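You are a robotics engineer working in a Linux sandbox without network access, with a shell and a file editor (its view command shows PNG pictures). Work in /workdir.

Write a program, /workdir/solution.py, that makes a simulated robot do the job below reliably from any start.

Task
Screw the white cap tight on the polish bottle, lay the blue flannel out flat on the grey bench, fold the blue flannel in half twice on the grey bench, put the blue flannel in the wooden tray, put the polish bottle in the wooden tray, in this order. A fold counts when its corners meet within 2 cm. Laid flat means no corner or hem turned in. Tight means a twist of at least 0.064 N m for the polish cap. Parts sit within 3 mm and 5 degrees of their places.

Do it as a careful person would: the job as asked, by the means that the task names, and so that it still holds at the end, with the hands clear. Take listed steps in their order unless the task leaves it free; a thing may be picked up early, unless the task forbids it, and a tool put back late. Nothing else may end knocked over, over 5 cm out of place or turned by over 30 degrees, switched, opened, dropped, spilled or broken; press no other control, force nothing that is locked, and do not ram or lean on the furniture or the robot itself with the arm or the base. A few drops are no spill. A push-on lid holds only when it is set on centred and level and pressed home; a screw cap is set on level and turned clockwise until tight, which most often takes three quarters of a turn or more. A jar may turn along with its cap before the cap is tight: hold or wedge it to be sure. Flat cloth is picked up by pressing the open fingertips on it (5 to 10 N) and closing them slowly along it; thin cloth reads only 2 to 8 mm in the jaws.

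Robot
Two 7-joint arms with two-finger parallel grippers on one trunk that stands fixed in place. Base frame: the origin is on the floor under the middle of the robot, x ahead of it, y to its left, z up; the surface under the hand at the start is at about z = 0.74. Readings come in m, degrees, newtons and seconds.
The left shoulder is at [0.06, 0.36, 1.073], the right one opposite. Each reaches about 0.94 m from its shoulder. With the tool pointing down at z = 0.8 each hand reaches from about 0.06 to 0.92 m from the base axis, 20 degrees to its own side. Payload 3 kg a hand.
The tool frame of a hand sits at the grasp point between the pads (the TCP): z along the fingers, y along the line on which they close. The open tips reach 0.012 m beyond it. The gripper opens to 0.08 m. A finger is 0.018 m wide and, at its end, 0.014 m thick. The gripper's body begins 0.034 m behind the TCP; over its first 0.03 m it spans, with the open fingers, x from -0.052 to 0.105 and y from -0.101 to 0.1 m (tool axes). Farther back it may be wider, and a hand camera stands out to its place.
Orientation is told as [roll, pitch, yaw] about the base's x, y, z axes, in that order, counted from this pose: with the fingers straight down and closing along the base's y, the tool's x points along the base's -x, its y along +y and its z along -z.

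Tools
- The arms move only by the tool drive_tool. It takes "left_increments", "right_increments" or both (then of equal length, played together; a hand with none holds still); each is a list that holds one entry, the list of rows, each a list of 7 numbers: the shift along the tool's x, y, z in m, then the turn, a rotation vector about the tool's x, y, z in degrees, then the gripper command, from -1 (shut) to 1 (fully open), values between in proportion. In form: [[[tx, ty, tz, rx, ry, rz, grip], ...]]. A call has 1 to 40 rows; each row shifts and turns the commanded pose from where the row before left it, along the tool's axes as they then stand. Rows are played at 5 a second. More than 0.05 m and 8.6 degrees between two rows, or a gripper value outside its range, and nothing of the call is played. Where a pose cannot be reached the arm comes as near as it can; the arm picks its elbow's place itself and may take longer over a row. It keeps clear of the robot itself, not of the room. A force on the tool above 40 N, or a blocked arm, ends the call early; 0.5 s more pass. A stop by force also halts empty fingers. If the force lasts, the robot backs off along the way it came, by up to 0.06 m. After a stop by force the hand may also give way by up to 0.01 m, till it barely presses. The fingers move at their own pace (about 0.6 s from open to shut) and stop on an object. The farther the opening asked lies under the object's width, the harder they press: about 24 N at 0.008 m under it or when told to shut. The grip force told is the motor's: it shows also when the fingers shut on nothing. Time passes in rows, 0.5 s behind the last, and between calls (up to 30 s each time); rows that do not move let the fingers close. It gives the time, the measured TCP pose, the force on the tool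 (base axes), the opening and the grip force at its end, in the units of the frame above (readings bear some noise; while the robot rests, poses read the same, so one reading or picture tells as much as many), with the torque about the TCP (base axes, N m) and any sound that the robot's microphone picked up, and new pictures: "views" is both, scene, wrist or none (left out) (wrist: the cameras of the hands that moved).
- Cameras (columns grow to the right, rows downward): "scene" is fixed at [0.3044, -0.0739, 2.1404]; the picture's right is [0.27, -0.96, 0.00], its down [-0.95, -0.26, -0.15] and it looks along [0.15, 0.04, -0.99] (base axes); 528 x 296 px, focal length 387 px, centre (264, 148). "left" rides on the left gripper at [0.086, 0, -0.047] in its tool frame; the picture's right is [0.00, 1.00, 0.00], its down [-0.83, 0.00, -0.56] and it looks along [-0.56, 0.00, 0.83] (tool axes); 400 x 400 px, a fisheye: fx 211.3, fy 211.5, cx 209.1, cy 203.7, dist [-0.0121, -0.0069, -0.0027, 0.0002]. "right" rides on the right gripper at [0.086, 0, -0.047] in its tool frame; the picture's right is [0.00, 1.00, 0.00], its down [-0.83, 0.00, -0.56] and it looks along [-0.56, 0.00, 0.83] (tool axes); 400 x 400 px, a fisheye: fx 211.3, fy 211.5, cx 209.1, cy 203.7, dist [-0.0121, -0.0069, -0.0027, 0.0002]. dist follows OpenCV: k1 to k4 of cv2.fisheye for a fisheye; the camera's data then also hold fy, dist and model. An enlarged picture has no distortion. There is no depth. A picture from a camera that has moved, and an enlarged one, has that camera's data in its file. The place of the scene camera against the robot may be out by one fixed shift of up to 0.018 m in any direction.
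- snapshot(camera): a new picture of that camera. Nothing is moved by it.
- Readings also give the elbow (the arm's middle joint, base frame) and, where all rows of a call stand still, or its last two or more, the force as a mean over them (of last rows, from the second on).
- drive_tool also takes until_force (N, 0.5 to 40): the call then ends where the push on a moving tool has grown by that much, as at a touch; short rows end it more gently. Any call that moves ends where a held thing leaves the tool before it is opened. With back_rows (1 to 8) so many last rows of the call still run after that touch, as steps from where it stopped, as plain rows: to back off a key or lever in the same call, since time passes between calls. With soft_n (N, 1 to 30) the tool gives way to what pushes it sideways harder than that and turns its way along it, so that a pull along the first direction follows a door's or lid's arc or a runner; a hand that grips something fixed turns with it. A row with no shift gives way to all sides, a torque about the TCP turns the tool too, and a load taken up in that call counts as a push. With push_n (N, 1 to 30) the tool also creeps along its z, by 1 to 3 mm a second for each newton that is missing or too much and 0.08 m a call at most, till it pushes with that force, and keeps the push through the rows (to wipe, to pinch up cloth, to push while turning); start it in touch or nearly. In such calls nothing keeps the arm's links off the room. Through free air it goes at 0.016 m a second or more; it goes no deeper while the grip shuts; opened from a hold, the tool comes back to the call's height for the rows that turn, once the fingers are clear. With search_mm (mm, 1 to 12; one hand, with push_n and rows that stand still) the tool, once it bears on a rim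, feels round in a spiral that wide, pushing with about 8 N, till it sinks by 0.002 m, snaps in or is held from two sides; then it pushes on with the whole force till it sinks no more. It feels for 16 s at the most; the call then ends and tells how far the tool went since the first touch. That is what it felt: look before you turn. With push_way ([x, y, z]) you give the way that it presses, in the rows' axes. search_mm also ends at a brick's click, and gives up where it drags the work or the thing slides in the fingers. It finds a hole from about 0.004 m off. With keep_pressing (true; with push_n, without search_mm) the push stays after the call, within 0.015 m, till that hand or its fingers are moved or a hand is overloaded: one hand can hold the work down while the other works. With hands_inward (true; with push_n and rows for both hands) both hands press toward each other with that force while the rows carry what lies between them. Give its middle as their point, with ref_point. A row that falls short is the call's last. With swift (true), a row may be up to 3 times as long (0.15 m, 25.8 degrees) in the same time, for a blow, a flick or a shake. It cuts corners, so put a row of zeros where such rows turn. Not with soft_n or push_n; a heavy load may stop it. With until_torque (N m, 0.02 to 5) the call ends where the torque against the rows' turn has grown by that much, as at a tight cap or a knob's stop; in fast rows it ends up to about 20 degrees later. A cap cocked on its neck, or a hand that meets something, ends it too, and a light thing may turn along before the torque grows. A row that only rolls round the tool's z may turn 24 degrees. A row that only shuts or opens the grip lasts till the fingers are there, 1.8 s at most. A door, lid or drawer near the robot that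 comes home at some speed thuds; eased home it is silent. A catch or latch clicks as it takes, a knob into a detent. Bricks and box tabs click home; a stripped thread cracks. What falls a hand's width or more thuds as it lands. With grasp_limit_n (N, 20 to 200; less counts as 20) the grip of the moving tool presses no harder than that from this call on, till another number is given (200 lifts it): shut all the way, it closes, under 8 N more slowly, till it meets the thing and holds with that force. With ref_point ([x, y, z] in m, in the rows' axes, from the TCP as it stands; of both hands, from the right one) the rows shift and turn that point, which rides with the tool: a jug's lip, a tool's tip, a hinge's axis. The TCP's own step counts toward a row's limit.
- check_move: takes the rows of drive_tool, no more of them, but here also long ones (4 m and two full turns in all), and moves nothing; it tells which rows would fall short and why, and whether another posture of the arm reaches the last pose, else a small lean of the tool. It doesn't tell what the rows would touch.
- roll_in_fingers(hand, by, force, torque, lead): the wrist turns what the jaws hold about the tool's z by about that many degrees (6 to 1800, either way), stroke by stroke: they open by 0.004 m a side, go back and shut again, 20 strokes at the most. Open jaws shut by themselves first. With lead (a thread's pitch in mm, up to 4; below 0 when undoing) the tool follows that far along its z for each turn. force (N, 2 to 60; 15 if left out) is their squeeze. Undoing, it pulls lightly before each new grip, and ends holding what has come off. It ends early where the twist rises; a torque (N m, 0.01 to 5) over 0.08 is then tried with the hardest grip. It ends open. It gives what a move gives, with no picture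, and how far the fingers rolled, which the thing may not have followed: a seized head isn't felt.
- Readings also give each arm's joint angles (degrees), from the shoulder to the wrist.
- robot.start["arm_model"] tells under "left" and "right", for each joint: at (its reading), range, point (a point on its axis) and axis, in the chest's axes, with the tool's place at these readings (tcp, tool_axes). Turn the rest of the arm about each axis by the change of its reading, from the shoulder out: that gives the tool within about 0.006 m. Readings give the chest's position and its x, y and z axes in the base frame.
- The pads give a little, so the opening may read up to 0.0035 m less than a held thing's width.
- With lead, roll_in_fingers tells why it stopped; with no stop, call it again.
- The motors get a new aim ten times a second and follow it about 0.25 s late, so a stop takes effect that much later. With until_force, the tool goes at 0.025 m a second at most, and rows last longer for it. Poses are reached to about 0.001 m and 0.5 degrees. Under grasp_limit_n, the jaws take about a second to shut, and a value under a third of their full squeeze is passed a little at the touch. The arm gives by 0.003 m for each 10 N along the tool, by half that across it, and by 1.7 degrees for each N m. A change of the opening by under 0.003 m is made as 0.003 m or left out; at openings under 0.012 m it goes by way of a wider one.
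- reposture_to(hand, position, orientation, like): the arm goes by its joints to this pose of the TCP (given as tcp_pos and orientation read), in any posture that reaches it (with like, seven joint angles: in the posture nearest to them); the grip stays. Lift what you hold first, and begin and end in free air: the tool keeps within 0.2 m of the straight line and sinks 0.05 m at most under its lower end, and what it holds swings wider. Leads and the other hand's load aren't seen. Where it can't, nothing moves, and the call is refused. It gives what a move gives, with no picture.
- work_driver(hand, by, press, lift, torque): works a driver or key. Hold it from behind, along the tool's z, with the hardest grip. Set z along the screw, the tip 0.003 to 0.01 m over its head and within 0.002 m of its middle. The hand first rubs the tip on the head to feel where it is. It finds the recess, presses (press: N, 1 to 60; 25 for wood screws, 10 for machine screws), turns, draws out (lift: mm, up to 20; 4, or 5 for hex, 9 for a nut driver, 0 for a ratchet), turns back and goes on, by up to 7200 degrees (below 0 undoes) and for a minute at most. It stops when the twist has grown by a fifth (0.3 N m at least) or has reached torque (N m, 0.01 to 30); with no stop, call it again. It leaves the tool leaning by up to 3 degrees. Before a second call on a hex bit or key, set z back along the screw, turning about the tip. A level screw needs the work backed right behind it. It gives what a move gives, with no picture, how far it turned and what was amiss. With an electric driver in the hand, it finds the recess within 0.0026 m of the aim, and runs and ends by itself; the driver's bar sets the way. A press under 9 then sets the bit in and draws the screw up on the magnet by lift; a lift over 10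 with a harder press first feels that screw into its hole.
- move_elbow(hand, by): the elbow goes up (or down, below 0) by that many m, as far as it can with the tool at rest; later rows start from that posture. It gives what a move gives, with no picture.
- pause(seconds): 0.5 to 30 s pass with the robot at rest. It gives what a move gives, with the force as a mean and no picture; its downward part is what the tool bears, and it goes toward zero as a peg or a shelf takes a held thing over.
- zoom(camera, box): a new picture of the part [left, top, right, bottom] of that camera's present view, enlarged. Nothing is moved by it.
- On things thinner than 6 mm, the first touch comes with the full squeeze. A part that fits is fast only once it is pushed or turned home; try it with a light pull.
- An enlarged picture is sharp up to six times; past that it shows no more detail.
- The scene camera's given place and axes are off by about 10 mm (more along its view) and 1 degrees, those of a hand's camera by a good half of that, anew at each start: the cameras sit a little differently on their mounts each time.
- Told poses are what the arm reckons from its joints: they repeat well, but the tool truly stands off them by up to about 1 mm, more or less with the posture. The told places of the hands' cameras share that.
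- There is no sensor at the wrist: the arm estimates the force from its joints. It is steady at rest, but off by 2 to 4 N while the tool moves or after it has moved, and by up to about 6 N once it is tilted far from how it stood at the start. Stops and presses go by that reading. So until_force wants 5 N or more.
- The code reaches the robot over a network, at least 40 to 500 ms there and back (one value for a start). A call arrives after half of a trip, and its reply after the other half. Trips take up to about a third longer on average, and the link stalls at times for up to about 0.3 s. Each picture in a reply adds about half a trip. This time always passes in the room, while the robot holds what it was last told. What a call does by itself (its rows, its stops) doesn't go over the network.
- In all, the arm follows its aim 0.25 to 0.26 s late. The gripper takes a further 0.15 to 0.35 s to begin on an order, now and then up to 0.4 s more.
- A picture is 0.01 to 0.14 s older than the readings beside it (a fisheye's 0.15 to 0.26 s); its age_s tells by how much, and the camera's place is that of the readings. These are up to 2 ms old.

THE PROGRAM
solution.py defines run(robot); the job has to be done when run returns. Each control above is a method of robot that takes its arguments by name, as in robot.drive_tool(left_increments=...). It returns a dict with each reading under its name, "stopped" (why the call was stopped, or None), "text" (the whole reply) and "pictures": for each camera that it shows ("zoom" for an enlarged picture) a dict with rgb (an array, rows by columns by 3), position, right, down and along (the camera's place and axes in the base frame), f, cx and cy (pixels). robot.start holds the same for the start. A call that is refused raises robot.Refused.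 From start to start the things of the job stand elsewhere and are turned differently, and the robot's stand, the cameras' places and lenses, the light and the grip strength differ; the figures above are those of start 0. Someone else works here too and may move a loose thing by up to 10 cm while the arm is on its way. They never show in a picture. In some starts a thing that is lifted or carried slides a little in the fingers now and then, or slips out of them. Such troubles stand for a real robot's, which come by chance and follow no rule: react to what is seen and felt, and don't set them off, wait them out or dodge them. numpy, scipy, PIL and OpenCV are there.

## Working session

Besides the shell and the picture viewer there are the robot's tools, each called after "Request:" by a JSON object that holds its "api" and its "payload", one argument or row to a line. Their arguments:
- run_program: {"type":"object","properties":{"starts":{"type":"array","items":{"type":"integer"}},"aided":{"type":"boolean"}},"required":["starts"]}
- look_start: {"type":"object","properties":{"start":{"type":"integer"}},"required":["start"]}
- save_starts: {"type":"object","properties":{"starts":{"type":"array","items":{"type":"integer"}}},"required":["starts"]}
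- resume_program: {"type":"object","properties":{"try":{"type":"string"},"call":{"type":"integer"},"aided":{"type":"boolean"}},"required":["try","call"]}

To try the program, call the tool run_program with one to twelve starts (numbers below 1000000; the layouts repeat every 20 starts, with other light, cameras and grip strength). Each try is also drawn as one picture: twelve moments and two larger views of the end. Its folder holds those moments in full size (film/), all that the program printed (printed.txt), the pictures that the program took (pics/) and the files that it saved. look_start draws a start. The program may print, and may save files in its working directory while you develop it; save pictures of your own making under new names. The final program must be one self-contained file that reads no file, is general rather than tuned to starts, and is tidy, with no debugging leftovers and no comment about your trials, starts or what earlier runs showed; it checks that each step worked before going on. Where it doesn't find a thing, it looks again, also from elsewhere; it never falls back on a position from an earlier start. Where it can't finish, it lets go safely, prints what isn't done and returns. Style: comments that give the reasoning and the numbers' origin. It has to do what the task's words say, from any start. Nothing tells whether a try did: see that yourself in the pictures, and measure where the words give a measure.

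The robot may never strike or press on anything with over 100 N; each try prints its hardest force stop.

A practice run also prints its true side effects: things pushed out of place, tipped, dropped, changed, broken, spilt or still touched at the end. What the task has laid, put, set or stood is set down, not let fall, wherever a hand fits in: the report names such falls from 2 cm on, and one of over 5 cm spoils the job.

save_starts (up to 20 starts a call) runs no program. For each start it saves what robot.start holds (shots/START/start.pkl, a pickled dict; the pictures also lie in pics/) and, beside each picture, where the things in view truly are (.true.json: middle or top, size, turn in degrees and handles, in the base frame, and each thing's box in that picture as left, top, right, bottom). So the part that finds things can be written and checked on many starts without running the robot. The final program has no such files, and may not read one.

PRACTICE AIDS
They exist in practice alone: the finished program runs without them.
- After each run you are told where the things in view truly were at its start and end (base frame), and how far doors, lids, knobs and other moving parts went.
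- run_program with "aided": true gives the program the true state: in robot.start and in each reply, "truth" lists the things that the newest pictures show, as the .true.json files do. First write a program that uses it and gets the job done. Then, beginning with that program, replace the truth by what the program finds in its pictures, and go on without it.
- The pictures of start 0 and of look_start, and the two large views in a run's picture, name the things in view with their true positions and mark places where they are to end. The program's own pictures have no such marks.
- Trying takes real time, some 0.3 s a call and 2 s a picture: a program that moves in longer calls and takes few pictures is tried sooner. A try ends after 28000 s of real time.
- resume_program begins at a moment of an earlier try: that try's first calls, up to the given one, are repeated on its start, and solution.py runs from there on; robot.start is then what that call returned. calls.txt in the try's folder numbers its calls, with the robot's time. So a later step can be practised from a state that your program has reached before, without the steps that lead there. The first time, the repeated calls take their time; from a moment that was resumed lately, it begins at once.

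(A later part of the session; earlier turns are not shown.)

```bash
cd /workdir; cat src/d_cloth.py | head -520
```

```text
# ---------------------------------------------------------------- the flannel

SHORT, LONG = 0.314, 0.392      # the flannel's sides
INSET = 0.029                   # from a corner's tip to the middle of a pinch: both fingertips lie on the cloth
SPAN = 0.034                    # opening for that pinch
HELD = 0.0015                   # two plies read 0.002 or more, empty jaws 0.001 or less


class Hold:
    """A pinched corner: `twist` is the hand's yaw less the bearing of the corner's bisector."""

    def __init__(self, twist, span):
        self.twist, self.span = twist, span


class Flannel:
    def __init__(self, arms, eyes, site):
        self.arms, self.eyes, self.site = arms, eyes, site
        self.middle, self.radius = np.array([site.front + 0.23, site.left - 0.2]), 0.2

    def look(self, yaw=None, aside=0.0):
        """The flannel's outline, seen by the right hand from above."""
        for _ in range(4):
            self.picture = picture = self.eyes.survey(RIGHT, self.middle, self.radius, yaw, aside)
            white = self.eyes.white[RIGHT]
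            rough = flannel_outline(Plan([picture], self.middle, 0.4, grain=0.002), white)
            if rough is None:
                raise Failed("the flannel is not to be seen")
            middle, radius = cv2.minEnclosingCircle(rough.astype("f4"))
            whole = open_view(picture, on_bench(middle + (rough - middle) * 1.06)).all()
            self.middle, self.radius = np.array(middle), radius + 0.02
            if whole:
                break
        sharp = self.eyes.enlarged(RIGHT, picture, self.middle, self.radius)
        self.plan = Plan([picture, sharp], self.middle, self.radius + 0.02)
        outline = flannel_outline(self.plan, white)
        keep('look', self.plan.rgb.astype('u1'), self.plan.origin, outline)  # DEV
        return outline

    def close_look(self, hand, xy, z=BENCH + 0.002):
        """The outline round a place in the hand's present picture."""
        plan = Plan([self.eyes.picture(hand)], xy, 0.1, z)
        outline = flannel_outline(plan, self.eyes.white[hand])
        keep('near', plan.rgb.astype('u1'), plan.origin, outline)  # DEV
        if outline is None:
            raise Failed("the flannel is not where it was")
        return outline

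    def corner_near(self, hand, tip, within=0.06):
        near = [c for c in holds_on(self.close_look(hand, tip), tip) if np.linalg.norm(c.tip - tip) < within]
        return min(near, key=lambda c: c.flaw + np.linalg.norm(c.tip - tip) / 0.015, default=None)

    def press(self, hand, q, lowest=BENCH + TIPS - 0.004):
        """Sets the fingertips down on what lies under pose q."""
        arms = self.arms
        start = max(q[2], lowest + 0.014)
        arms.must({hand: [moved(q, z=start + 0.02), moved(q, z=start)]})
        arms.go({hand: [moved(q, z=lowest)]}, step=0.002, until_force=5)

    def stroke(self, hand, by, opening, push):
        """Opens or shuts the jaws slowly while the tips press on the cloth and the hand moves `by`."""
        here, before = self.arms.pose[hand], self.arms.opening[hand]
        count = max(4, int(abs(opening - before) / 0.004))
        path = [(moved(here, by * k / count), before + (opening - before) * k / count) for k in range(count + 1)]
        return self.arms.go({hand: [None] + path}, push_n=push)

    def pinch(self, hand, tip, way, twist, inset=INSET, span=SPAN):
        """Pinches up the cloth at a corner. The hand moves inward by half the opening as it
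        shuts, so that the rest of the cloth stays where it is. True if the jaws hold it."""
        arms = self.arms
        q = pose(tip + inset * way, 0.76, twist + bearing(way))
        q[3] = arms.pose[hand][3] + wrap(q[3] - arms.pose[hand][3])
        arms.must({hand: [(moved(q, z=0.82), span)]})
        self.press(hand, q)
        self.stroke(hand, way * span / 2, 0.0, 7)
        return arms.go({hand: [moved(arms.pose[hand], up=0.025)]}) and arms.width[hand] > HELD

    def way_over(self, hand, corner, twist):
        yaw = min((bearing(corner.way) + twist + k for k in (-360, 0, 360)),
                  key=lambda y: abs(SIDE[hand] * (y - bearing(outward(hand, corner.tip))) + 45))
        above = pose(corner.tip + INSET * corner.way, HOVER, yaw)
        here = self.arms.pose[hand]
        return [(moved(here, z=max(here[2], HOVER)), SPAN), moved(above, z=max(HOVER, min(here[2], 0.95))), above]

    def take(self, hand, corner, twists):
        """Tries to pinch a corner with each hand yaw in turn, looking closely before each try."""
        for twist in twists:
            path = self.way_over(hand, corner, twist)
            if not self.arms.can({hand: path}):
                continue
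            self.arms.must({hand: path}, look=True)
            corner = self.corner_near(hand, corner.tip)
            if corner is None:
                return None
            print('take', hand, twist, _r(corner.tip), _r(corner.way), corner.flaw); cloth()  # DEV
            if self.pinch(hand, corner.tip, corner.way, twist):
                return Hold(twist, SPAN)
        return None

    def unpinch(self, hand, way, span):
        """Sets a pinch down and undoes it: the opening fingertips spread the cloth out again."""
        arms = self.arms
        # coming down inward turns the dangling tip outward, so that it isn't tucked under
        here = moved(arms.pose[hand], way * 0.02, z=BENCH + TIPS + 0.004)
        arms.must({hand: [here]}, step=0.005)
        arms.go({hand: [moved(here, z=BENCH + TIPS - 0.004)]}, step=0.002, until_force=5)
        self.stroke(hand, -way * (span / 2 + 0.026), span, 5)
        arms.must({hand: [moved(arms.pose[hand], up=0.04)]})

    def check_held(self):
        if min(self.arms.width.values()) < HELD:
            raise Failed("the flannel is not in both hands")

    def let_go(self):
        """Lowers whatever part of the flannel is still held onto the middle of its place, and opens."""
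        arms, site = self.arms, self.site
        holding = [h for h in HANDS if arms.opening[h] < 0.002 and arms.width[h] > HELD]
        for hand in HANDS:
            if hand not in holding:
                arms.go({hand: [(moved(arms.pose[hand], up=0.02), 0.04)]})
                self.arms.park(hand)
        if any(arms.pose[h][2] > 0.8 for h in holding):
            middle = np.mean([arms.pose[h][:2] for h in holding], 0)
            by = np.array([site.front + 0.2, site.left - 0.15]) - middle
            by *= next((k for k in (1, 0.75, 0.5, 0.25) if all(
                reaching(h, moved(arms.pose[h], k * by, z=0.79, lean=(0, 0)), 25) is not None for h in holding)), 0)
            arms.go({h: [moved(arms.pose[h], 0.6 * by), moved(arms.pose[h], by, z=0.79)] for h in holding}, step=0.03)
            self.middle, self.radius = middle + by, 0.3
        if holding:
            arms.go({h: [(None, 0.04)] * 3 + [moved(arms.pose[h], z=CLEAR)] for h in holding})

    def push_aside(self):
        """Slides the heap away from the tray, to lay bare what its edge covers."""
        sheet = Sheet(self.look())
        self.slide(sheet, np.array([sheet.middle[0], max(sheet.middle[1] - 0.08, self.site.left - 0.32)]), 0)

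    def choose_pair(self, outline, tried):
        """Two places with a short hem between them, for the left and the right hand."""
        holds = holds_on(outline, SHOULDER[LEFT][:2])
        if area(outline) > 0.7 * SHORT * LONG:
            sheet = Sheet(outline)
            return [min(holds, key=lambda c: np.linalg.norm(c.tip - sheet.corners[k])) for k in (0, 3)]

        def cost(pair):
            a, b = pair
            chord, askew = np.linalg.norm(a.tip - b.tip), abs(wrap(bearing(b.tip - a.tip) + 90))
            between = (a.index - b.index) % len(outline) * 0.001
            # one free hem runs straight and is about as long as the short side
            hem = min(behind + 8 * (1 - chord / length) + max(0, 0.26 - length, length - 0.33) / 0.05
                      for length, behind in ((between, 0), (len(outline) * 0.001 - between, 2)))
            failed = sum(np.linalg.norm(c.tip - tip) < 0.02 for c in pair for tip in tried)
            return (a.flaw + b.flaw + askew / 90 + hem + np.linalg.norm(a.tip - SHOULDER[LEFT][:2]) / 0.05
                    + 2 * failed + 100 * (askew > 115) + 1000 * max(0, 0.15 - chord))

        return min(((a, b) for a in holds for b in holds if a.index != b.index), key=cost)

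    def bring_near(self, corner):
        """The right hand drags a corner to where the left one reaches it."""
        site = self.site
        hold = self.take(RIGHT, corner, (90, 0))
        if hold:
            here = self.arms.pose[RIGHT]
            goal = np.array([site.front + 0.09, site.left - 0.04])
            goal = here[:2] + unit(goal - here[:2]) * min(np.linalg.norm(goal - here[:2]),
                                                          np.linalg.norm(here[:2] - SHOULDER[LEFT][:2]) - 0.72)
            self.arms.must({RIGHT: [moved(here, z=0.79), pose(goal, 0.79, here[3])]}, step=0.03)
            self.unpinch(RIGHT, heading(here[3] - hold.twist), hold.span)

    def hang_and_lay(self, a, b):
        arms, site = self.arms, self.site
        holds = {RIGHT: self.take(RIGHT, b, (0, -90))}
        if not holds[RIGHT]:
            return
        here = arms.pose[RIGHT]
        twists = (-90, 0) if holds[RIGHT].twist == 0 else (0, -90)
        aside = unit(unit(b.tip - a.tip) + [0, -1.5])
        for shift in (0, 0.04, 0.04, 0.04):
            here = moved(here, shift * aside)
            arms.must({RIGHT: [moved(here, z=0.80, lean=-30 * aside)]}, step=0.025)
            path = self.way_over(LEFT, a, twists[0])
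            if arms.can({LEFT: path + [moved(path[-1], 0.03 * a.way, z=0.76)]}):
                break
        holds[LEFT] = self.take(LEFT, a, twists)
        if not holds[LEFT]:
            self.arms.park(LEFT)
            arms.must({RIGHT: [moved(here, z=0.78)]})
            self.unpinch(RIGHT, heading(here[3] - holds[RIGHT].twist), SPAN)
            return
        # Up and round until the hands stand side by side, leaning apart so that the arms keep clear.
        start = {h: arms.pose[h] for h in HANDS}
        middle, gap = (start[LEFT] + start[RIGHT])[:2] / 2, (start[LEFT] - start[RIGHT])[:2]
        yaw = {h: -135 * SIDE[h] + holds[h].twist for h in HANDS}
        hang = np.array([max(site.front - 0.02, 0.25), site.left - SHORT / 2])
        paths = {h: [] for h in HANDS}
        for share, z, lean in [(0, 0.82, 15), (0.15, 0.95, 22), (0.55, 1.08, 22), (1, 1.13, 10)]:
            across = heading(bearing(gap) + min(1, 1.6 * share) * wrap(90 - bearing(gap)))
            apart = np.linalg.norm(gap) + share * max(0, 0.23 - np.linalg.norm(gap))
            for h in HANDS:
                paths[h].append(pose(middle + share * (hang - middle) + SIDE[h] * across * apart / 2, z,
                                     start[h][3] + share * (yaw[h] - start[h][3]),
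                                     -SIDE[h] * unit(across + [0, 1.5]) * (lean if share or h == LEFT else 28)))
        arms.must(paths, step=0.035)
        arms.go({RIGHT: [moved(arms.pose[RIGHT], (0, arms.pose[LEFT][1] - 0.37 - arms.pose[RIGHT][1]))]},
                step=0.004, until_force=6)
        self.check_held()
        apart = arms.pose[LEFT][1] - arms.pose[RIGHT][1] - 0.004
        depth = LONG if apart < 0.295 else SHORT
        print('apart', apart, arms.width)  # DEV
        y = {LEFT: site.left - 0.035, RIGHT: site.left - 0.035 - apart}
        end = site.front + 0.02 + depth - 0.035
        while reaching(LEFT, pose((end + 0.015, y[LEFT]), 0.755, 0), 17) is None:
            end -= 0.005
        x = hang[0]
        way = [(x, BENCH + depth - 0.03), (x, BENCH + depth - 0.14), (x + 0.08, BENCH + depth - 0.21),
               (end - 0.04, 0.788), (end, 0.777)]
        # close to the trunk the fingers point back, or the elbows would have to fold too far
        paths = {h: [pose((x, y[h]), z, yaw[h], (-np.clip((0.35 - x) * 220, 0, 22), 0)) for x, z in way]
                 for h in HANDS}
        lean = reaching(LEFT, pose((end + 0.015, y[LEFT]), 0.755, 0), 17)[4:]
        paths[LEFT][-2:] = [moved(q, lean=lean) for q in paths[LEFT][-2:]]
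        arms.must(paths, step=0.03)
        for hand in HANDS:
            self.unpinch(hand, heading(-135 * SIDE[hand]), holds[hand].span)
        self.middle, self.radius = np.array([end - depth / 2 + 0.03, (y[LEFT] + y[RIGHT]) / 2]), 0.27

    def rub(self, hand, start, end):
        """Drags the top ply from one place to another under the shut fingertips."""
        arms = self.arms
        yaw = fitting_yaw(hand, start, bearing(outward(hand, start)), 0)
        leans = [reaching(hand, pose(xy, BENCH + TIPS, yaw), 25) for xy in (start, end)]
        if any(lean is None for lean in leans):
            raise Failed("a corner of the flannel is out of reach")
        q = pose(start, 0.768, yaw, max((r[4:] for r in leans), key=np.linalg.norm))
        arms.must({hand: [(moved(arms.pose[hand], z=max(arms.pose[hand][2], CLEAR)), 0.0), moved(q, z=CLEAR)]})
        self.press(hand, q)
        arms.go({hand: [None, moved(arms.pose[hand], end - start)]}, step=0.005, push_n=5)
        arms.must({hand: [moved(arms.pose[hand], z=HOVER)]}, look=True)

    def draw_out(self, sheet):
        """Pulls out a wrinkle by the corner whose two sides fall shortest."""
        sides = np.roll(sheet.corners, -1, 0) - sheet.corners
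        missing = np.maximum([SHORT, LONG, SHORT, LONG] - np.linalg.norm(sides, axis=1), 0)
        stretched = sides * (missing / np.linalg.norm(sides, axis=1))[:, None]
        pulls = np.roll(stretched, 1, 0) - stretched
        k = 2 + np.linalg.norm(pulls[2:], axis=1).argmax()
        start = sheet.corners[k] + (0.016 + sheet.gaps[k]) * unit(sheet.middle - sheet.corners[k])
        self.rub(RIGHT, start, start + 1.2 * pulls[k])

    def draw_on(self, sheet, by):
        """Slides the flannel farther onto the bench under the open fingertips, at its far hem."""
        arms = self.arms
        start = sheet.corners[2:].mean(0) - 0.022 * sheet.ahead
        q = pose(start, 0.768, 0)
        lean = reaching(RIGHT, moved(q, (by, 0), z=BENCH + TIPS), way=np.array([1.0, 0]))[4:]
        arms.must({RIGHT: [(moved(q, z=CLEAR, lean=lean), 0.08)]}, turn=8.4)
        self.press(RIGHT, moved(q, lean=lean))
        arms.go({RIGHT: [None, moved(arms.pose[RIGHT], (by, 0))]}, step=0.008, push_n=7)
        arms.must({RIGHT: [moved(arms.pose[RIGHT], z=HOVER)]})

    def spread(self, tries=8):
        """Lays the flannel flat with its long sides pointing away. Returns it as a Sheet."""
        mended, tried, laid = 0, [], False
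        for _ in range(tries):
            outline = self.look()
            cloth('look')  # DEV
            sheet = Sheet(outline)
            print('# sheet', _r([sheet.length, sheet.width, sheet.dent]), _r(sheet.gaps), _r(sheet.points, 0), _r(sheet.corners))  # DEV
            # a corner that has only slid inward keeps its point; one that is turned in is cut off straight
< truncated 58 characters >points > 148)) or sheet.gaps.max() > 0.03
            slack = np.array([LONG - sheet.length, SHORT - sheet.width])
            whole = not tucked and -0.012 < slack.min() and slack.max() < 0.035 and sheet.dent < 0.015
            short_of = self.site.front + 0.015 + LONG - sheet.corners[2:, 0].min()
            try:
                if laid and short_of > 0.008 and abs(slack[1]) < 0.02 and sheet.length > 0.17:
                    laid = False
                    self.draw_on(sheet, short_of + 0.005)
                elif whole and slack.max() < 0.01 and sheet.dent < 0.01:
                    return sheet
                elif whole and mended < 2:
                    mended += 1
                    self.draw_out(sheet)
                else:
                    a, b = self.choose_pair(outline, tried)
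                    mended, laid = 0, in_reach(LEFT, pose(a.tip + (INSET + SPAN / 2) * a.way, 0.752, 0))
                    if laid:
                        tried += [a.tip, b.tip]
                        self.hang_and_lay(a, b)
                    else:
                        self.bring_near(a)
            except Failed as trouble:
                print('# trouble', trouble)  # DEV
                self.let_go()
        raise Failed("the flannel is not laid flat")

    # ------------------------------------------------------------ folding

    def measure(self, sheet):
        """Two more looks, one from beside the last and one turned round, tell how the camera
        is tilted and turned on its mount, and so the corners' places to about a millimetre."""
        yaw = self.arms.pose[RIGHT][3]
        views = [(self.picture, sheet.corners)]
        to_body = np.sign(heading(yaw + 90) @ (SHOULDER[RIGHT][:2] + [0.45, 0] - sheet.middle))
        turned = yaw + 180 * np.sign(bearing(outward(RIGHT, sheet.middle)) + 45 - yaw)
        for yaw, aside in ((yaw, 0.17 * to_body), (turned, 0)):
            corners = Sheet(self.look(yaw, aside)).corners
            views.append((self.picture, corners))
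        error, corners, misfit = fit_mount(self.eyes.pads[RIGHT], views)
        C = cloth('flat')[:, :2]; C = C[np.argsort([(bearing(p - C.mean(0)) - 90) % 360 for p in C])]  # DEV
        keep('views', self.eyes.pads[RIGHT], views)  # DEV
        print('# mount', _r(1000 * error, 1), round(misfit, 1), _r(1000 * (corners - C), 0))  # DEV
        self.eyes.error[RIGHT] = error
        sheet.place(corners)

    def carry(self, stages, step):
        """Takes both hands through the stages, and checks that they still hold the flannel."""
        paths = {h: [reaching(h, stage[h]) for stage in stages] for h in HANDS}
        if any(q is None for path in paths.values() for q in path):
            raise Failed("the fold is out of reach")
        self.arms.must({h: [kept_over(q, 0.004 + (RIM if h == LEFT else BENCH)) for q in path]
                        for h, path in paths.items()}, step=step, turn=6, look=True)
        cloth('carry')  # DEV
        self.check_held()

    def gather(self, grasp, span):
        """Sets the hands' fingertips down, and shuts them slowly while they press on the cloth."""
        arms = self.arms
        arms.must({h: [(moved(grasp[h], up=0.04), span), moved(grasp[h], up=0.013)] for h in grasp})
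        for hand in grasp:
            arms.go({hand: [moved(grasp[hand], up=-0.004)]}, step=0.002, until_force=5)
        for _ in range(3):
            before = min(arms.opening[h] for h in grasp)
            shutting = [(None, width) for width in np.linspace(before, 0, 2 + int(before / 0.005))]
            if arms.go({h: [None] + shutting + [None] * 2 for h in grasp}, push_n=7):
                break
        cloth('swept')  # DEV

    def fold_once(self, sheet):
        """Pinches up the middle line at both hems, lifts it till the halves hang together, and
        draws them onto the bench over its front edge, which combs both plies taut."""
        arms, site = self.arms, self.site
        near_left, near_right, far_right, far_left = sheet.corners
        ends = {LEFT: near_left + unit(far_left - near_left) * LONG / 2,
                RIGHT: near_right + unit(far_right - near_right) * LONG / 2}
        left = unit(ends[LEFT] - ends[RIGHT])
        grasp = {h: pose(ends[h] - SIDE[h] * left * 0.016, BENCH + TIPS, bearing(left) - 180 * (h == LEFT))
                 for h in HANDS}
        grasp[LEFT] = reaching(LEFT, grasp[LEFT], 21, -left)
        if grasp[LEFT] is None:
            raise Failed("the flannel lies out of the left hand's reach")
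        arms.must({h: [(moved(grasp[h], z=0.95), 0.052), moved(grasp[h], z=0.80)] for h in HANDS}, turn=8.4)
        self.gather(grasp, 0.052)
        start = dict(arms.pose)
        apart = np.linalg.norm((start[LEFT] - start[RIGHT])[:2])
        y = {LEFT: site.left - 0.03, RIGHT: site.left - 0.03 - apart}
        top, hang, end = BENCH + LONG / 2 + 0.03, max(site.front - 0.025, 0.24), site.front + LONG / 2 + 0.01
        self.carry([{h: moved(start[h], z=0.775) for h in HANDS}], 0.025)
        self.carry([{h: moved(start[h], z=top) for h in HANDS}]
                   + [{h: pose((x, y[h]), z, -90 * SIDE[h]) for h in HANDS} for x, z in [
            (start[LEFT][0], top), ((start[LEFT][0] + hang) / 2, top), (hang, top), (hang, V['zhang']),
            (site.front + 0.02, V['zedge']), (site.front + 0.08, V['zdrag']), (end, V['zdrag'])]], 0.02)
        arms.must({h: [(None, 0.03)] * 3 + [moved(arms.pose[h], z=CLEAR)] for h in HANDS})
        self.middle, self.radius = np.array([end - LONG / 4, y[LEFT] - apart / 2]), 0.21

    def slide(self, sheet, middle, turn):
        """Slides and turns the folded flannel under the open fingertips: the plies grip each
        other better than the bench, so they move as one."""
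        arms, site = self.arms, self.site
        # the fingertips stand apart along the longer side, with the wrist in the middle of its range
        easiest = bearing(outward(RIGHT, sheet.middle)) + 45 - turn / 2
        yaw = easiest + wrap(2 * (bearing(sheet.ahead) + 90 * (sheet.length > sheet.width) - easiest)) / 2
        if not (yaw_fits(RIGHT, sheet.middle, yaw) and yaw_fits(RIGHT, middle, yaw + turn)):
            yaw = easiest
        q = pose(sheet.middle, 0.77, yaw)
        arms.must({RIGHT: [(moved(arms.pose[RIGHT], z=max(arms.pose[RIGHT][2], CLEAR)), 0.08), moved(q, z=CLEAR)]}, turn=8.4)
        self.press(RIGHT, q)
        here = arms.pose[RIGHT]
        # it turns where its corners stay clear of the tray and on the bench
        radius = np.hypot(sheet.length, sheet.width) / 2
        free = np.array([max(here[0], site.front + radius), min(here[1], site.left - radius)])
        path = [pose(free, here[2], yaw), pose(free, here[2], yaw + turn)] if abs(turn) > 20 else []
        arms.go({RIGHT: [None] + path + [pose(middle, here[2], yaw + turn)]}, step=0.01, turn=5, push_n=4)
        arms.must({RIGHT: [moved(arms.pose[RIGHT], z=CLEAR)]})
        self.middle = middle

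    def square_corner(self, hand, guess, a, b):
        """Where two edges meet in the hand's picture; a and b point inward along them."""
        outline = self.close_look(hand, guess, BENCH + 0.003)
        near = outline[np.linalg.norm(outline - guess, axis=1) < 0.09]
        if len(near) == 0:
            raise Failed("a corner of the flannel is not to be seen")
        inside = near[(near @ (a + b)).argmin()] + 0.03 * (a + b)
        return edge_along(outline, inside, -a) + edge_along(outline, inside, -b) - inside

    def fold_again(self, sheet):
        """Sweeps up the near end of both plies and lays it on the far end. `spine` is the hand
        on the side of the first fold; it leans aside, as the hands are only 0.14 m apart."""
        arms, spine, ahead, left = self.arms, self.spine, sheet.ahead, sheet.left
        corners, targets = dict(zip(HANDS, sheet.corners[:2])), dict(zip(HANDS, sheet.corners[:1:-1]))
        span, over = V['span'], V['over']
        inset = {h: V['sinset'] if h == spine else V['inset'] for h in HANDS}
        lean = {h: V['slean'] if h == spine else V['clean'] for h in HANDS}

        def at(hand, xy, z, pitch=0):
            return pose(xy, z, bearing(left) - 180 * (hand == LEFT), -SIDE[hand] * lean[hand] * left + pitch * ahead)

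        def over_corner(hand, z):
            return at(hand, corners[hand] + (over + span / 2) * ahead - SIDE[hand] * inset[hand] * left, z, V['tilt'])

        for hand in (RIGHT, LEFT):
            here, above = arms.pose[hand], over_corner(hand, 0.84)
            arms.must({hand: [(moved(here, z=max(here[2], CLEAR)), span), moved(above, 0.05 * SIDE[hand] * left, z=0.9),
                              above]}, turn=8.4, look=True)
            corners[hand] = self.square_corner(hand, corners[hand], ahead, -SIDE[hand] * left)
        self.gather({h: over_corner(h, BENCH + TIPS) for h in HANDS}, span)
        print('# swept', _r(corners[RIGHT]), _r(corners[LEFT]), arms.width)  # DEV
        start, held = dict(arms.pose), span + over
        apart = (start[LEFT] - start[RIGHT])[:2] @ left
        # The far end is drawn nearer till the left hand can reach it.
        drawn = 0.0
        while drawn < 0.12 and reaching(LEFT, at(LEFT, targets[LEFT] - (drawn + span / 2 + 0.01) * ahead, 0.77), 12) is None:
            drawn += 0.005
        radius = SHORT / 2 - held

        def height(angle):
            return max(V['zrel'], BENCH + TIPS + 0.9 * radius * np.sin(angle))

        self.carry([{h: at(h, start[h][:2] + (radius * (1 - np.cos(a)) - back) * ahead, height(a)) for h in HANDS}
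                    for back, a in zip([0] + [drawn] * 4, np.radians([0, 0, 30, 60, 90]))], 0.02)
        targets = {h: targets[h] - (drawn + span / 2) * ahead for h in HANDS}
        free = OTHER[spine]
        for angles in ([70, 45], [25, 0]):
            targets = {h: self.square_corner(h, targets[h], -ahead, -SIDE[h] * left) for h in HANDS}
            left = unit(targets[LEFT] - targets[RIGHT])
            ahead = -leftward(left)
            print('# target', _r(targets[RIGHT]), _r(targets[LEFT]))  # DEV
            end = {free: targets[free] - SIDE[free] * (inset[free] + V['inward']) * left}
            end[spine] = end[free] + SIDE[spine] * apart * left
            self.carry([{h: at(h, end[h] - (held + V['short'] + radius * (1 - np.cos(a))) * ahead, height(a),
                               -V['pitch'] * np.cos(a)) for h in HANDS} for a in np.radians(angles)], 0.015)
        here = dict(arms.pose)
        arms.must({h: [(None, 0.08)] * 4 for h in HANDS}, look=True)
        cloth('opened')  # DEV
        if V['wipe']:
            arms.must({h: [moved(here[h], -0.01 * ahead, z=V['wipe']), moved(here[h], (0.04 + held + 0.015) * ahead, z=V['wipe'])]
                       for h in HANDS}, step=0.008, look=True)
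            cloth('wiped')  # DEV
        arms.must({h: [moved(arms.pose[h], z=CLEAR)] for h in HANDS})
        self.middle, self.radius = (targets[LEFT] + targets[RIGHT]) / 2 - SHORT / 4 * ahead, 0.15

    def turn_for_second_fold(self, sheet):
        """Turns the strip so that the end where its lower ply stands out is the near one.
        Returns it with the hand on the side of its fold."""
        site = self.site
        middle = np.array([max(site.front + 0.015, 0.345) + SHORT / 2, site.left - 0.015 - LONG / 4])
        self.slide(sheet, middle, wrap(90 * SIDE[self.spine] - bearing(sheet.ahead)))

    def measures(self, sheet, *sides):
        """Whether the sheet is a clean rectangle with these sides."""
        off = np.sort([sheet.length, sheet.width]) - np.sort(sides)
        return np.all((-0.016 < off) & (off < 0.014)) and sheet.gaps.max() < 0.02 and sheet.dent < 0.015

    def attempt(self, step, sheet, before, after):
        """Does a step, and again while it has left the flannel as it was. Returns the new Sheet."""
        for _ in range(3):
            try:
                step(sheet)
            except Failed as trouble:
                print('# trouble', trouble)  # DEV
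                self.let_go()
            sheet = Sheet(self.look())
            cloth(step.__name__)  # DEV
            print('# sheet', _r([sheet.length, sheet.width, sheet.dent]), _r(sheet.gaps), _r(sheet.corners))  # DEV
            if self.measures(sheet, *after):
                return sheet
            if not self.measures(sheet, *before):
                break
        raise Failed("a fold of the flannel has not come out even")

    def fold(self, sheet):
        """Folds the flat flannel twice. Returns it as a Sheet."""
        self.measure(sheet)
        corners = sheet.corners
        self.spine = LEFT if (corners[0] + corners[3] - corners[1] - corners[2]) @ sheet.ahead > 0 else RIGHT
        print('# skew', unit(corners[0] + corners[3] - corners[1] - corners[2]) @ sheet.ahead)  # DEV
        flat, once, twice = (LONG, SHORT), (LONG / 2, SHORT), (LONG / 2, SHORT / 2)
        sheet = self.attempt(self.fold_once, sheet, flat, once)
        sheet = self.attempt(self.turn_for_second_fold, sheet, once, once)
        return self.attempt(self.fold_again, sheet, once, twice)

    # ------------------------------------------------------------ into the tray

    def into_tray(self, sheet):
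        """Draws the folded flannel over the tray's rim by its last fold, into the tray's near end."""
        arms, site = self.arms, self.site
        site.look_at_tray()
        tray, room = site.tray, TRAY / 2 - 0.005
        along = -(room[0] - LONG / 4 - 0.018)
        self.slide(sheet, tray.at(along, -TRAY[1] / 2 - 0.045 - SHORT / 4), wrap(bearing(tray.across) - bearing(-sheet.ahead)))
        sheet = Sheet(self.look())
        cloth('slid')  # DEV
        span, left = V['tspan'], sheet.left
        edge = edge_along(sheet.outline, sheet.middle, left)
        end = tray.at(along, room[1] - 0.025 - span)
        hand = RIGHT if in_reach(RIGHT, pose(edge, BENCH + TIPS, 0)) and reaching(RIGHT, pose(end, 0.77, 0), 12) is not None else LEFT
        arms.park(OTHER[hand])
        # One fingertip stands on the cloth; the other, tilted down onto the bench, sweeps the fold up.
        above = pose(edge - (span / 2 - 0.006) * left, 0.82, bearing(sheet.ahead), -5 * left)
        arms.must({hand: [(moved(above, z=0.93), span), above]}, turn=8.4, look=True)
        seen = edge_along(self.close_look(hand, edge, BENCH + 0.008), sheet.middle, left)
        print('# transfer', hand, _r(seen - edge))  # DEV
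        self.gather({hand: moved(above, seen - edge, z=BENCH + TIPS + 0.003)}, span)
        arms.must({hand: [moved(arms.pose[hand], up=0.02, lean=(0, 0))]}, look=True)
        cloth('scoop')  # DEV
        here, end = arms.pose[hand], pose(end, 0.77, bearing(tray.along))
        way = (end - here)[:2]
        arms.must({hand: [moved(here, 0.08 * way, z=0.812), moved(end, -0.55 * way, z=0.812),
                          moved(end, -0.3 * way, z=0.785), end]}, step=0.012, look=True)
        cloth('down')  # DEV
```

```bash
cd /workdir; sed -n 520,529p src/d_cloth.py; cat src/f_job.py; cat src/c_eyes.py; cat dev/hook.py dev/box.py dev/exp.py; tail -45 runs/066_start290/solution.py
```

```text
        cloth('down')  # DEV
        # The rear finger stays put as the jaws open, so that the fold tips forward.
        arms.must({hand: [(moved(end, tray.across * 0.02 * k), 0.036 * k) for k in (0.25, 0.5, 0.75, 1)] + [None] * 2
                   + [moved(end, tray.across * 0.02, z=CLEAR)]}, step=0.02)
        self.middle, self.radius = tray.at(along, 0), 0.15
        outline = flannel_outline(Plan([self.eyes.survey(hand, self.middle, self.radius, 0)], self.middle, 0.3, FLOOR + 0.005),
                                  self.eyes.white[hand])
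        cloth('tray')  # DEV
        print('# outside', tray.outside(outline).max())  # DEV
        return outline


# ---------------------------------------------------------------- the job

def run(robot):
    arms = Arms(robot)
    eyes = Eyes(arms)
    undone = ["screw the cap on", "lay the flannel flat", "fold the flannel twice",
              "put the flannel in the tray", "put the bottle in the tray"]
    try:
        site = Site(eyes)
        print('cal', {h: _r(1000 * e, 1) for h, e in eyes.error.items()}, eyes.white, 'site', site.front, site.left, _r(site.tray.middle), bearing(site.tray.along))  # DEV
        flannel = Flannel(arms, eyes, site)
        bottle = Bottle(arms, eyes, site, flannel)
        bottle.close()
        undone.pop(0)
        bottle.stand_aside()
        sheet = flannel.spread()
        undone.pop(0)
        sheet = flannel.fold(sheet)
        undone.pop(0)
        outline = flannel.into_tray(sheet)
        undone.pop(0)
        bottle.into_tray(outline)
        undone.pop(0)
    except Failed as trouble:
        print("FAILED", trouble)
    for hand in HANDS:
        arms.go({hand: [(moved(arms.pose[hand], z=max(arms.pose[hand][2], 0.95)), 0.08)]})
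    if undone:
        print("Not done:", "; ".join(undone))

# ---------------------------------------------------------------- looking

SURVEY = 1.115          # TCP height from which a hand's camera takes in the whole flannel
HOVER = 0.86            # TCP height for a last look at a corner; the heap is up to 0.08 high


class Eyes:
    def __init__(self, arms):
        self.arms = arms
        self.error = {h: np.zeros(6) for h in HANDS}
        self.pads, self.white = dict.fromkeys(HANDS), {}

    def corrected(self, hand, picture):
        return remounted(dict(picture, tool=tool_axes(self.arms.pose[hand])), self.error[hand])

    def picture(self, hand):
        """The picture that came with the last move, or a new one."""
        reply = self.arms.reply
        if hand not in reply.get("pictures", {}):
            reply = self.arms.robot.snapshot(camera=hand)
        return self.corrected(hand, reply["pictures"][hand])

    def enlarged(self, hand, picture, middle, radius, z=BENCH):
        ring = [[*(np.asarray(middle)[:2] + radius * heading(a)), z] for a in range(0, 360, 30)]
        pixels = project(picture, ring)
        size = int(np.clip(np.ptp(pixels, axis=0).max(), 66, 300))
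        left, top = np.clip((pixels.min(0) + pixels.max(0) - size) / 2, 0, 400 - size).astype(int).tolist()
        reply = self.arms.robot.zoom(camera=hand, box=[left, top, left + size, top + size])
        return self.corrected(hand, reply["pictures"]["zoom"])

    def calibrate(self):
        """Finds each camera's true place and the bench's colour in it. Returns the last pictures."""
        taken = {h: [] for h in HANDS}
        # low enough for the pads to stand against the bench, and turned so that the background changes
        for x, y, z, yaw in [(0.44, 0.27, 0.97, 0), (0.40, 0.20, 0.95, -10), (0.42, 0.22, 0.95, 25),
                             (0.60, 0.30, 0.96, 35), (0.56, 0.20, 0.97, 5), (0.44, 0.20, 1.10, 0),
                             (0.62, 0.22, 0.95, 20), (0.38, 0.30, 0.95, 45), (0.44, 0.20, 1.10, 0)]:
            self.arms.must({h: [(pose((x, SIDE[h] * y - 0.05), z, -SIDE[h] * yaw), 0.08)] for h in HANDS},
                           look=True)
            for hand in HANDS:
                taken[hand].append(self.picture(hand))
                pads = z > 1 and not self.pads[hand] and find_pads(taken[hand], self.arms.pose[hand][:3])
                if pads:
                    error, _, misfit = fit_mount(pads)
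                    if misfit < 11:
                        self.pads[hand], self.error[hand] = pads, error
            if all(self.pads.values()):
                break
        pictures = {h: self.picture(h) for h in HANDS}
        for hand in HANDS:
            plan = Plan([pictures[hand]], (0.65, -0.15), (0.2, 0.35), grain=0.003)
            tint = plan.tint(0)[plan.seen]
            white = np.median(tint, 0)
            for width in (0.25, 0.15, 0.08):
                white = np.median(tint[np.abs(tint - white).max(1) < width], 0)
            self.white[hand] = white
        return pictures

    def survey(self, hand, middle, radius, yaw=None, aside=0.0, height=SURVEY):
        """Takes the hand's camera over a place. Returns its picture."""
        arms = self.arms
        arms.park(OTHER[hand])
        yaw = arms.pose[hand][3] if yaw is None else yaw
        while not yaw_fits(hand, middle, yaw, 30):
            yaw -= np.sign(yaw - bearing(outward(hand, middle))) * 10
        # the camera rides 0.086 m behind the TCP and sees 20 degrees behind itself
        behind = max(min(0.06, radius), radius - 0.35 * (height - BENCH))
        goal = pose(middle + heading(yaw) * (0.086 - behind) + heading(yaw + 90) * aside, height, yaw)
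        goal[0] = max(goal[0], 0.32)        # clear of the trunk
        while not in_reach(hand, goal):
            goal = moved(goal, 0.01 * outward(hand, goal) * (-1 if stretch(hand, goal) > 0.4 else 1))
        arms.must({hand: [moved(arms.pose[hand], z=max(CLEAR, arms.pose[hand][2])), goal]}, turn=8.4, look=True)
        return self.picture(hand)


class Site:
    """The bench's `front` edge and the tray. The flannel is worked on to the right of y = `left`."""

    def __init__(self, eyes):
        self.eyes = eyes
        self.pictures = eyes.calibrate()
        self.front = np.mean([front_edge(self.pictures[h], eyes.white[h]) for h in HANDS])
        trays = [find_tray(self.pictures[h], eyes.white[h]) for h in HANDS]
        self.tray = next(filter(None, trays), Tray((self.front + 0.3, 0), 0))
        self.look_at_tray()

    def look_at_tray(self):
        for shift in ((0, 0), (-0.05, 0.15), (-0.05, -0.15), (0, 0.3)):
            middle = self.tray.middle + shift
            hand = handier(middle)
            tray = find_tray(self.eyes.survey(hand, middle, 0.2, 0), self.eyes.white[hand])
            if tray:
                self.tray, self.left = tray, tray.right - 0.02
                return
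        raise Failed("the tray is not to be seen")

import time as _time, pickle as _pickle, os as _os, sys as _sys
_L=[]; _D=[]; TRUTH={}
def print(*a):
    _L.append(" ".join(str(x) for x in a)); open("log.txt","w").write("\n".join(_L)+"\n")
def _r(v,n=3): return np.round(np.asarray(v,float),n).tolist()
def _see(r):
    for t in r.get('truth') or []: TRUTH[t['name']]=t
def cloth(tag=''):
    f=TRUTH.get('blue flannel')
    if not f: return None
    C=np.array(f['own_corners'])
    print('S',tag,C.tolist(),f['lies_open'],f['top_z'],'sides',[round(float(np.linalg.norm(C[i]-C[(i+1)%4])),3) for i in range(4)]); return C
def things(tag):
    c,b=TRUTH.get('polish cap'),TRUTH.get('polish bottle')
    if c and b: print('T',tag,'cap',c['centre'],c['tilt'],'bot',b['centre'],b['tilt'],'rel',(c['yaw']-b['yaw'])%360)
def keep(tag,*things):
    _D.append((tag,things,dict(TRUTH))); _pickle.dump(_D,open('keep.pkl','wb'))
class Spy:
    def __init__(s,robot): s.r=robot; s.start=robot.start; s.Refused=robot.Refused; s.n=0; s.t=robot.start.get('time_s',0); _see(robot.start)
    def __getattr__(s,name):
        def call(**kw):
            t0=_time.time(); r=getattr(s.r,name)(**kw); s.n+=1; _see(r)
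            for k,p in (r.get('pictures') or {}).items(): cv2.imwrite('c%03d_%s.jpg'%(s.n,k),p['rgb'][:,:,::-1],[1,92])
            f=_sys._getframe(1)
            while f.f_code.co_name in('go','must','can','note'): f=f.f_back
            tag='%d %s:%s'%(s.n,f.f_code.co_name,f.f_lineno)
            ex=' | '.join(l for l in r['text'].split('\n') if not l.startswith(('left_','right_','chest','time_s','left joints','right joints','stopped','stops so far')))
            if name=='check_move': print(tag,'check',ex[:200])
            elif 'time_s' in r and 'left_tcp_pos' in r:
                hs=[h for h in HANDS if h+'_increments' in kw or kw.get('hand')==h] or HANDS
                print(tag,'t%.0f+%.1f(%.0f)'%(r['time_s'],r['time_s']-s.t,_time.time()-t0),*['%s%s%s w%.1f F%s'%(h[0],_r(r[h+'_tcp_pos']),np.round(r[h+'_orientation']).astype(int).tolist(),1000*r[h+'_width'],np.round(r[h+'_contact_force']).astype(int).tolist()) for h in hs],(r['stopped'] or '')[:110],ex[:220]); s.t=r['time_s']
            return r
        return call
import re as _re
START=int((_re.findall(r"start(\d+)",_os.getcwd()) or [0])[-1])
def RUN(): return int(_re.findall(r"(\d+)_start",_os.getcwd())[-1]) if '_start' in _os.getcwd() else int(_os.environ.get('N',48))
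V=dict(zhang=0.82,zedge=0.78,zdrag=0.765,span=0.044,over=-0.005,tilt=3,inset=0.024,sinset=0.022,slean=14,clean=0,zrel=0.775,inward=0.003,short=0.005,pitch=0,wipe=0.763,tspan=0.034)
_run=run
def sandbox(robot,log):
    """log: the 'cal' line (and the '# mount' error) of the try that is resumed"""
    robot=Spy(robot); arms=Arms(robot); eyes=Eyes(arms)
    eyes.error={LEFT:np.array(log[0])*1e-3,RIGHT:np.array(log[1])*1e-3}; eyes.white={LEFT:np.array(log[2]),RIGHT:np.array(log[3])}
    s=Site.__new__(Site); s.eyes=eyes; s.pictures={}; s.front=log[4]; s.tray=Tray(log[5],log[6]); s.left=s.tray.right-0.02
    return arms,eyes,s,Flannel(arms,eyes,s)
L290=([-1.0,2.9,-3.3,3.3,-1.0,-3.9],[-9.3,-3.0,4.7,2.4,-3.3,0.5],[0.0132,-0.0419],[-0.0011,-0.0221],0.26,(0.544,-0.04),-3)
def report(F,tag):
    sheet=Sheet(F.look()); cloth(tag); print('# sheet', _r([sheet.length, sheet.width, sheet.dent]), _r(sheet.gaps), _r(sheet.corners)); return sheet
def by_roll(F,sheet,stages,push=8,zt=0.812,out=0.004):
    arms,tray=F.arms,F.site.tray; hand=RIGHT
    room=TRAY/2-0.005; along=-(room[0]-LONG/4-0.018)
    left=sheet.left; edge=edge_along(sheet.outline,sheet.middle,left); span=stages[0][0]; yaw=bearing(sheet.ahead)
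    def at(w,roll,z0):
        c,s=np.cos(np.radians(roll)),np.sin(np.radians(roll))
        back=0.014 if roll>0 else 0
        return pose(edge+left*(out-span-back+(w/2+back)*c-TIPS*s),z0+(w/2+back)*s+TIPS*c,yaw,left*roll)
    q=at(*stages[0],BENCH+0.005)
    arms.must({hand:[(moved(q,z=0.93),span),moved(q,up=0.04),moved(q,up=0.015)]},turn=8.4)
    arms.go({hand:[moved(q,up=-0.008)]},step=0.002,until_force=5); cloth('touch')
    for a,b in zip(stages,stages[1:]):
        z0=arms.pose[hand][2]-at(*a,0)[2]
        n=int(max(abs(a[0]-b[0])/0.004,abs(a[1]-b[1])/3,1)+0.5); S=np.linspace(a,b,n+1)
        arms.go({hand:[None]+[(at(max(S[k-1,0],0.007),S[k-1,1],z0),S[k,0]) for k in range(1,n+1)]+[at(max(b[0],0.007),b[1],z0),None]},push_n=push,look=True); cloth('shut')
    here=arms.pose[hand]
    arms.must({hand:[moved(here,up=0.015),moved(here,up=0.02,lean=(0,0))]},step=0.01,look=True); cloth('scoop')
    here=arms.pose[hand]
    end=pose(tray.at(along,room[1]-0.02-(span-out)),0.77,bearing(tray.along)); way=(end-here)[:2]
    arms.must({hand:[moved(here,0.08*way,z=zt),moved(end,-0.55*way,z=zt)]},step=0.012); cloth('half')
    arms.must({hand:[moved(end,-0.3*way,z=0.785),end]},step=0.012,look=True); cloth('down')
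    arms.must({hand:[(moved(end,tray.across*0.02*k/4),0.036*k/4) for k in range(1,5)]+[None]*2+[moved(end,tray.across*0.02,z=CLEAR)]},step=0.02)
    F.middle,F.radius=tray.at(along,0),0.15
def run(robot):
    arms,eyes,site,F=sandbox(robot,L290); n=RUN()
    try:
        F.middle,F.radius=np.array([0.49,-0.27]),0.15
        sheet=report(F,'fold2')
        v={68:[(0.046,-2),(0.034,-2),(0.022,22),(0,22)],69:[(0.06,-2),(0.048,-2),(0.032,22),(0,22)]}.get(n,[(0.046,-2),(0.034,-2),(0.022,22),(0,22)]); print('# variant',v)
        by_roll(F,sheet,v)
        report(F,'tray')
    except Failed as e: print('FAILED',e)
            if name=='check_move': print(tag,'check',ex[:200])
            elif 'time_s' in r and 'left_tcp_pos' in r:
                hs=[h for h in HANDS if h+'_increments' in kw or kw.get('hand')==h] or HANDS
                print(tag,'t%.0f+%.1f(%.0f)'%(r['time_s'],r['time_s']-s.t,_time.time()-t0),*['%s%s%s w%.1f F%s'%(h[0],_r(r[h+'_tcp_pos']),np.round(r[h+'_orientation']).astype(int).tolist(),1000*r[h+'_width'],np.round(r[h+'_contact_force']).astype(int).tolist()) for h in hs],(r['stopped'] or '')[:110],ex[:220]); s.t=r['time_s']
            return r
        return call
import re as _re
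START=int((_re.findall(r"start(\d+)",_os.getcwd()) or [0])[-1])
def RUN(): return int(_re.findall(r"(\d+)_start",_os.getcwd())[-1]) if '_start' in _os.getcwd() else int(_os.environ.get('N',48))
V=dict(zhang=0.82,zedge=0.78,zdrag=0.765,span=0.044,over=-0.005,tilt=3,inset=0.024,sinset=0.022,slean=14,clean=0,zrel=0.775,inward=0.003,short=0.005,pitch=0,wipe=0.763,tspan=0.034)
_run=run
def sandbox(robot,log):
    """log: the 'cal' line (and the '# mount' error) of the try that is resumed"""
    robot=Spy(robot); arms=Arms(robot); eyes=Eyes(arms)
    eyes.error={LEFT:np.array(log[0])*1e-3,RIGHT:np.array(log[1])*1e-3}; eyes.white={LEFT:np.array(log[2]),RIGHT:np.array(log[3])}
    s=Site.__new__(Site); s.eyes=eyes; s.pictures={}; s.front=log[4]; s.tray=Tray(log[5],log[6]); s.left=s.tray.right-0.02
    return arms,eyes,s,Flannel(arms,eyes,s)
L290=([-1.0,2.9,-3.3,3.3,-1.0,-3.9],[-9.3,-3.0,4.7,2.4,-3.3,0.5],[0.0132,-0.0419],[-0.0011,-0.0221],0.26,(0.544,-0.04),-3)
def report(F,tag):
    sheet=Sheet(F.look()); cloth(tag); print('# sheet', _r([sheet.length, sheet.width, sheet.dent]), _r(sheet.gaps), _r(sheet.corners)); return sheet
def by_spine(F,sheet,span,tilt,follow,push,zt=0.812,out=0.004):
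    arms,tray=F.arms,F.site.tray; hand=RIGHT
    room=TRAY/2-0.005; along=-(room[0]-LONG/4-0.018)
    edge=edge_along(sheet.outline,sheet.middle,sheet.left); inward=-sheet.left
    q=pose(edge+inward*(span/2-out-TIPS*np.sin(np.radians(tilt))),BENCH+TIPS+0.004,bearing(sheet.ahead),inward*tilt)
    arms.must({hand:[(moved(q,z=0.93),span),moved(q,up=0.04),moved(q,up=0.015)]},turn=8.4)
    arms.go({hand:[moved(q,up=-0.008)]},step=0.002,until_force=5); cloth('touch')
    here,count=arms.pose[hand],int(span/0.004)
    arms.go({hand:[None]*4+[(moved(here,follow*inward*span/2*np.clip((k-1)/count,0,1-0.007/span)),span*max(0,1-k/count)) for k in range(1,count+2)]+[None]*2},push_n=push,look=True); cloth('shut')
    arms.must({hand:[moved(arms.pose[hand],up=0.02,lean=(0,0))]},look=True); cloth('scoop')
    here=arms.pose[hand]
    end=pose(tray.at(along,room[1]-0.02-(span-out)),0.77,bearing(tray.along)); way=(end-here)[:2]
    arms.must({hand:[moved(here,0.08*way,z=zt),moved(end,-0.55*way,z=zt)]},step=0.012,look=True); cloth('half')
    arms.must({hand:[moved(end,-0.3*way,z=0.785),end]},step=0.012,look=True); cloth('down')
    arms.must({hand:[(moved(end,tray.across*0.02*k/4),0.036*k/4) for k in range(1,5)]+[None]*2+[moved(end,tray.across*0.02,z=CLEAR)]},step=0.02)
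    F.middle,F.radius=tray.at(along,0),0.15
def run(robot):
    arms,eyes,site,F=sandbox(robot,L290); n=RUN()
    try:
        F.middle,F.radius=np.array([0.49,-0.27]),0.15
        sheet=report(F,'fold2')
        v={65:(0.046,2,1,14),66:(0.036,2,1,14)}.get(n,(0.046,2,1,14)); print('# variant',v)
        by_spine(F,sheet,*v)
        report(F,'tray')
    except Failed as e: print('FAILED',e)
```

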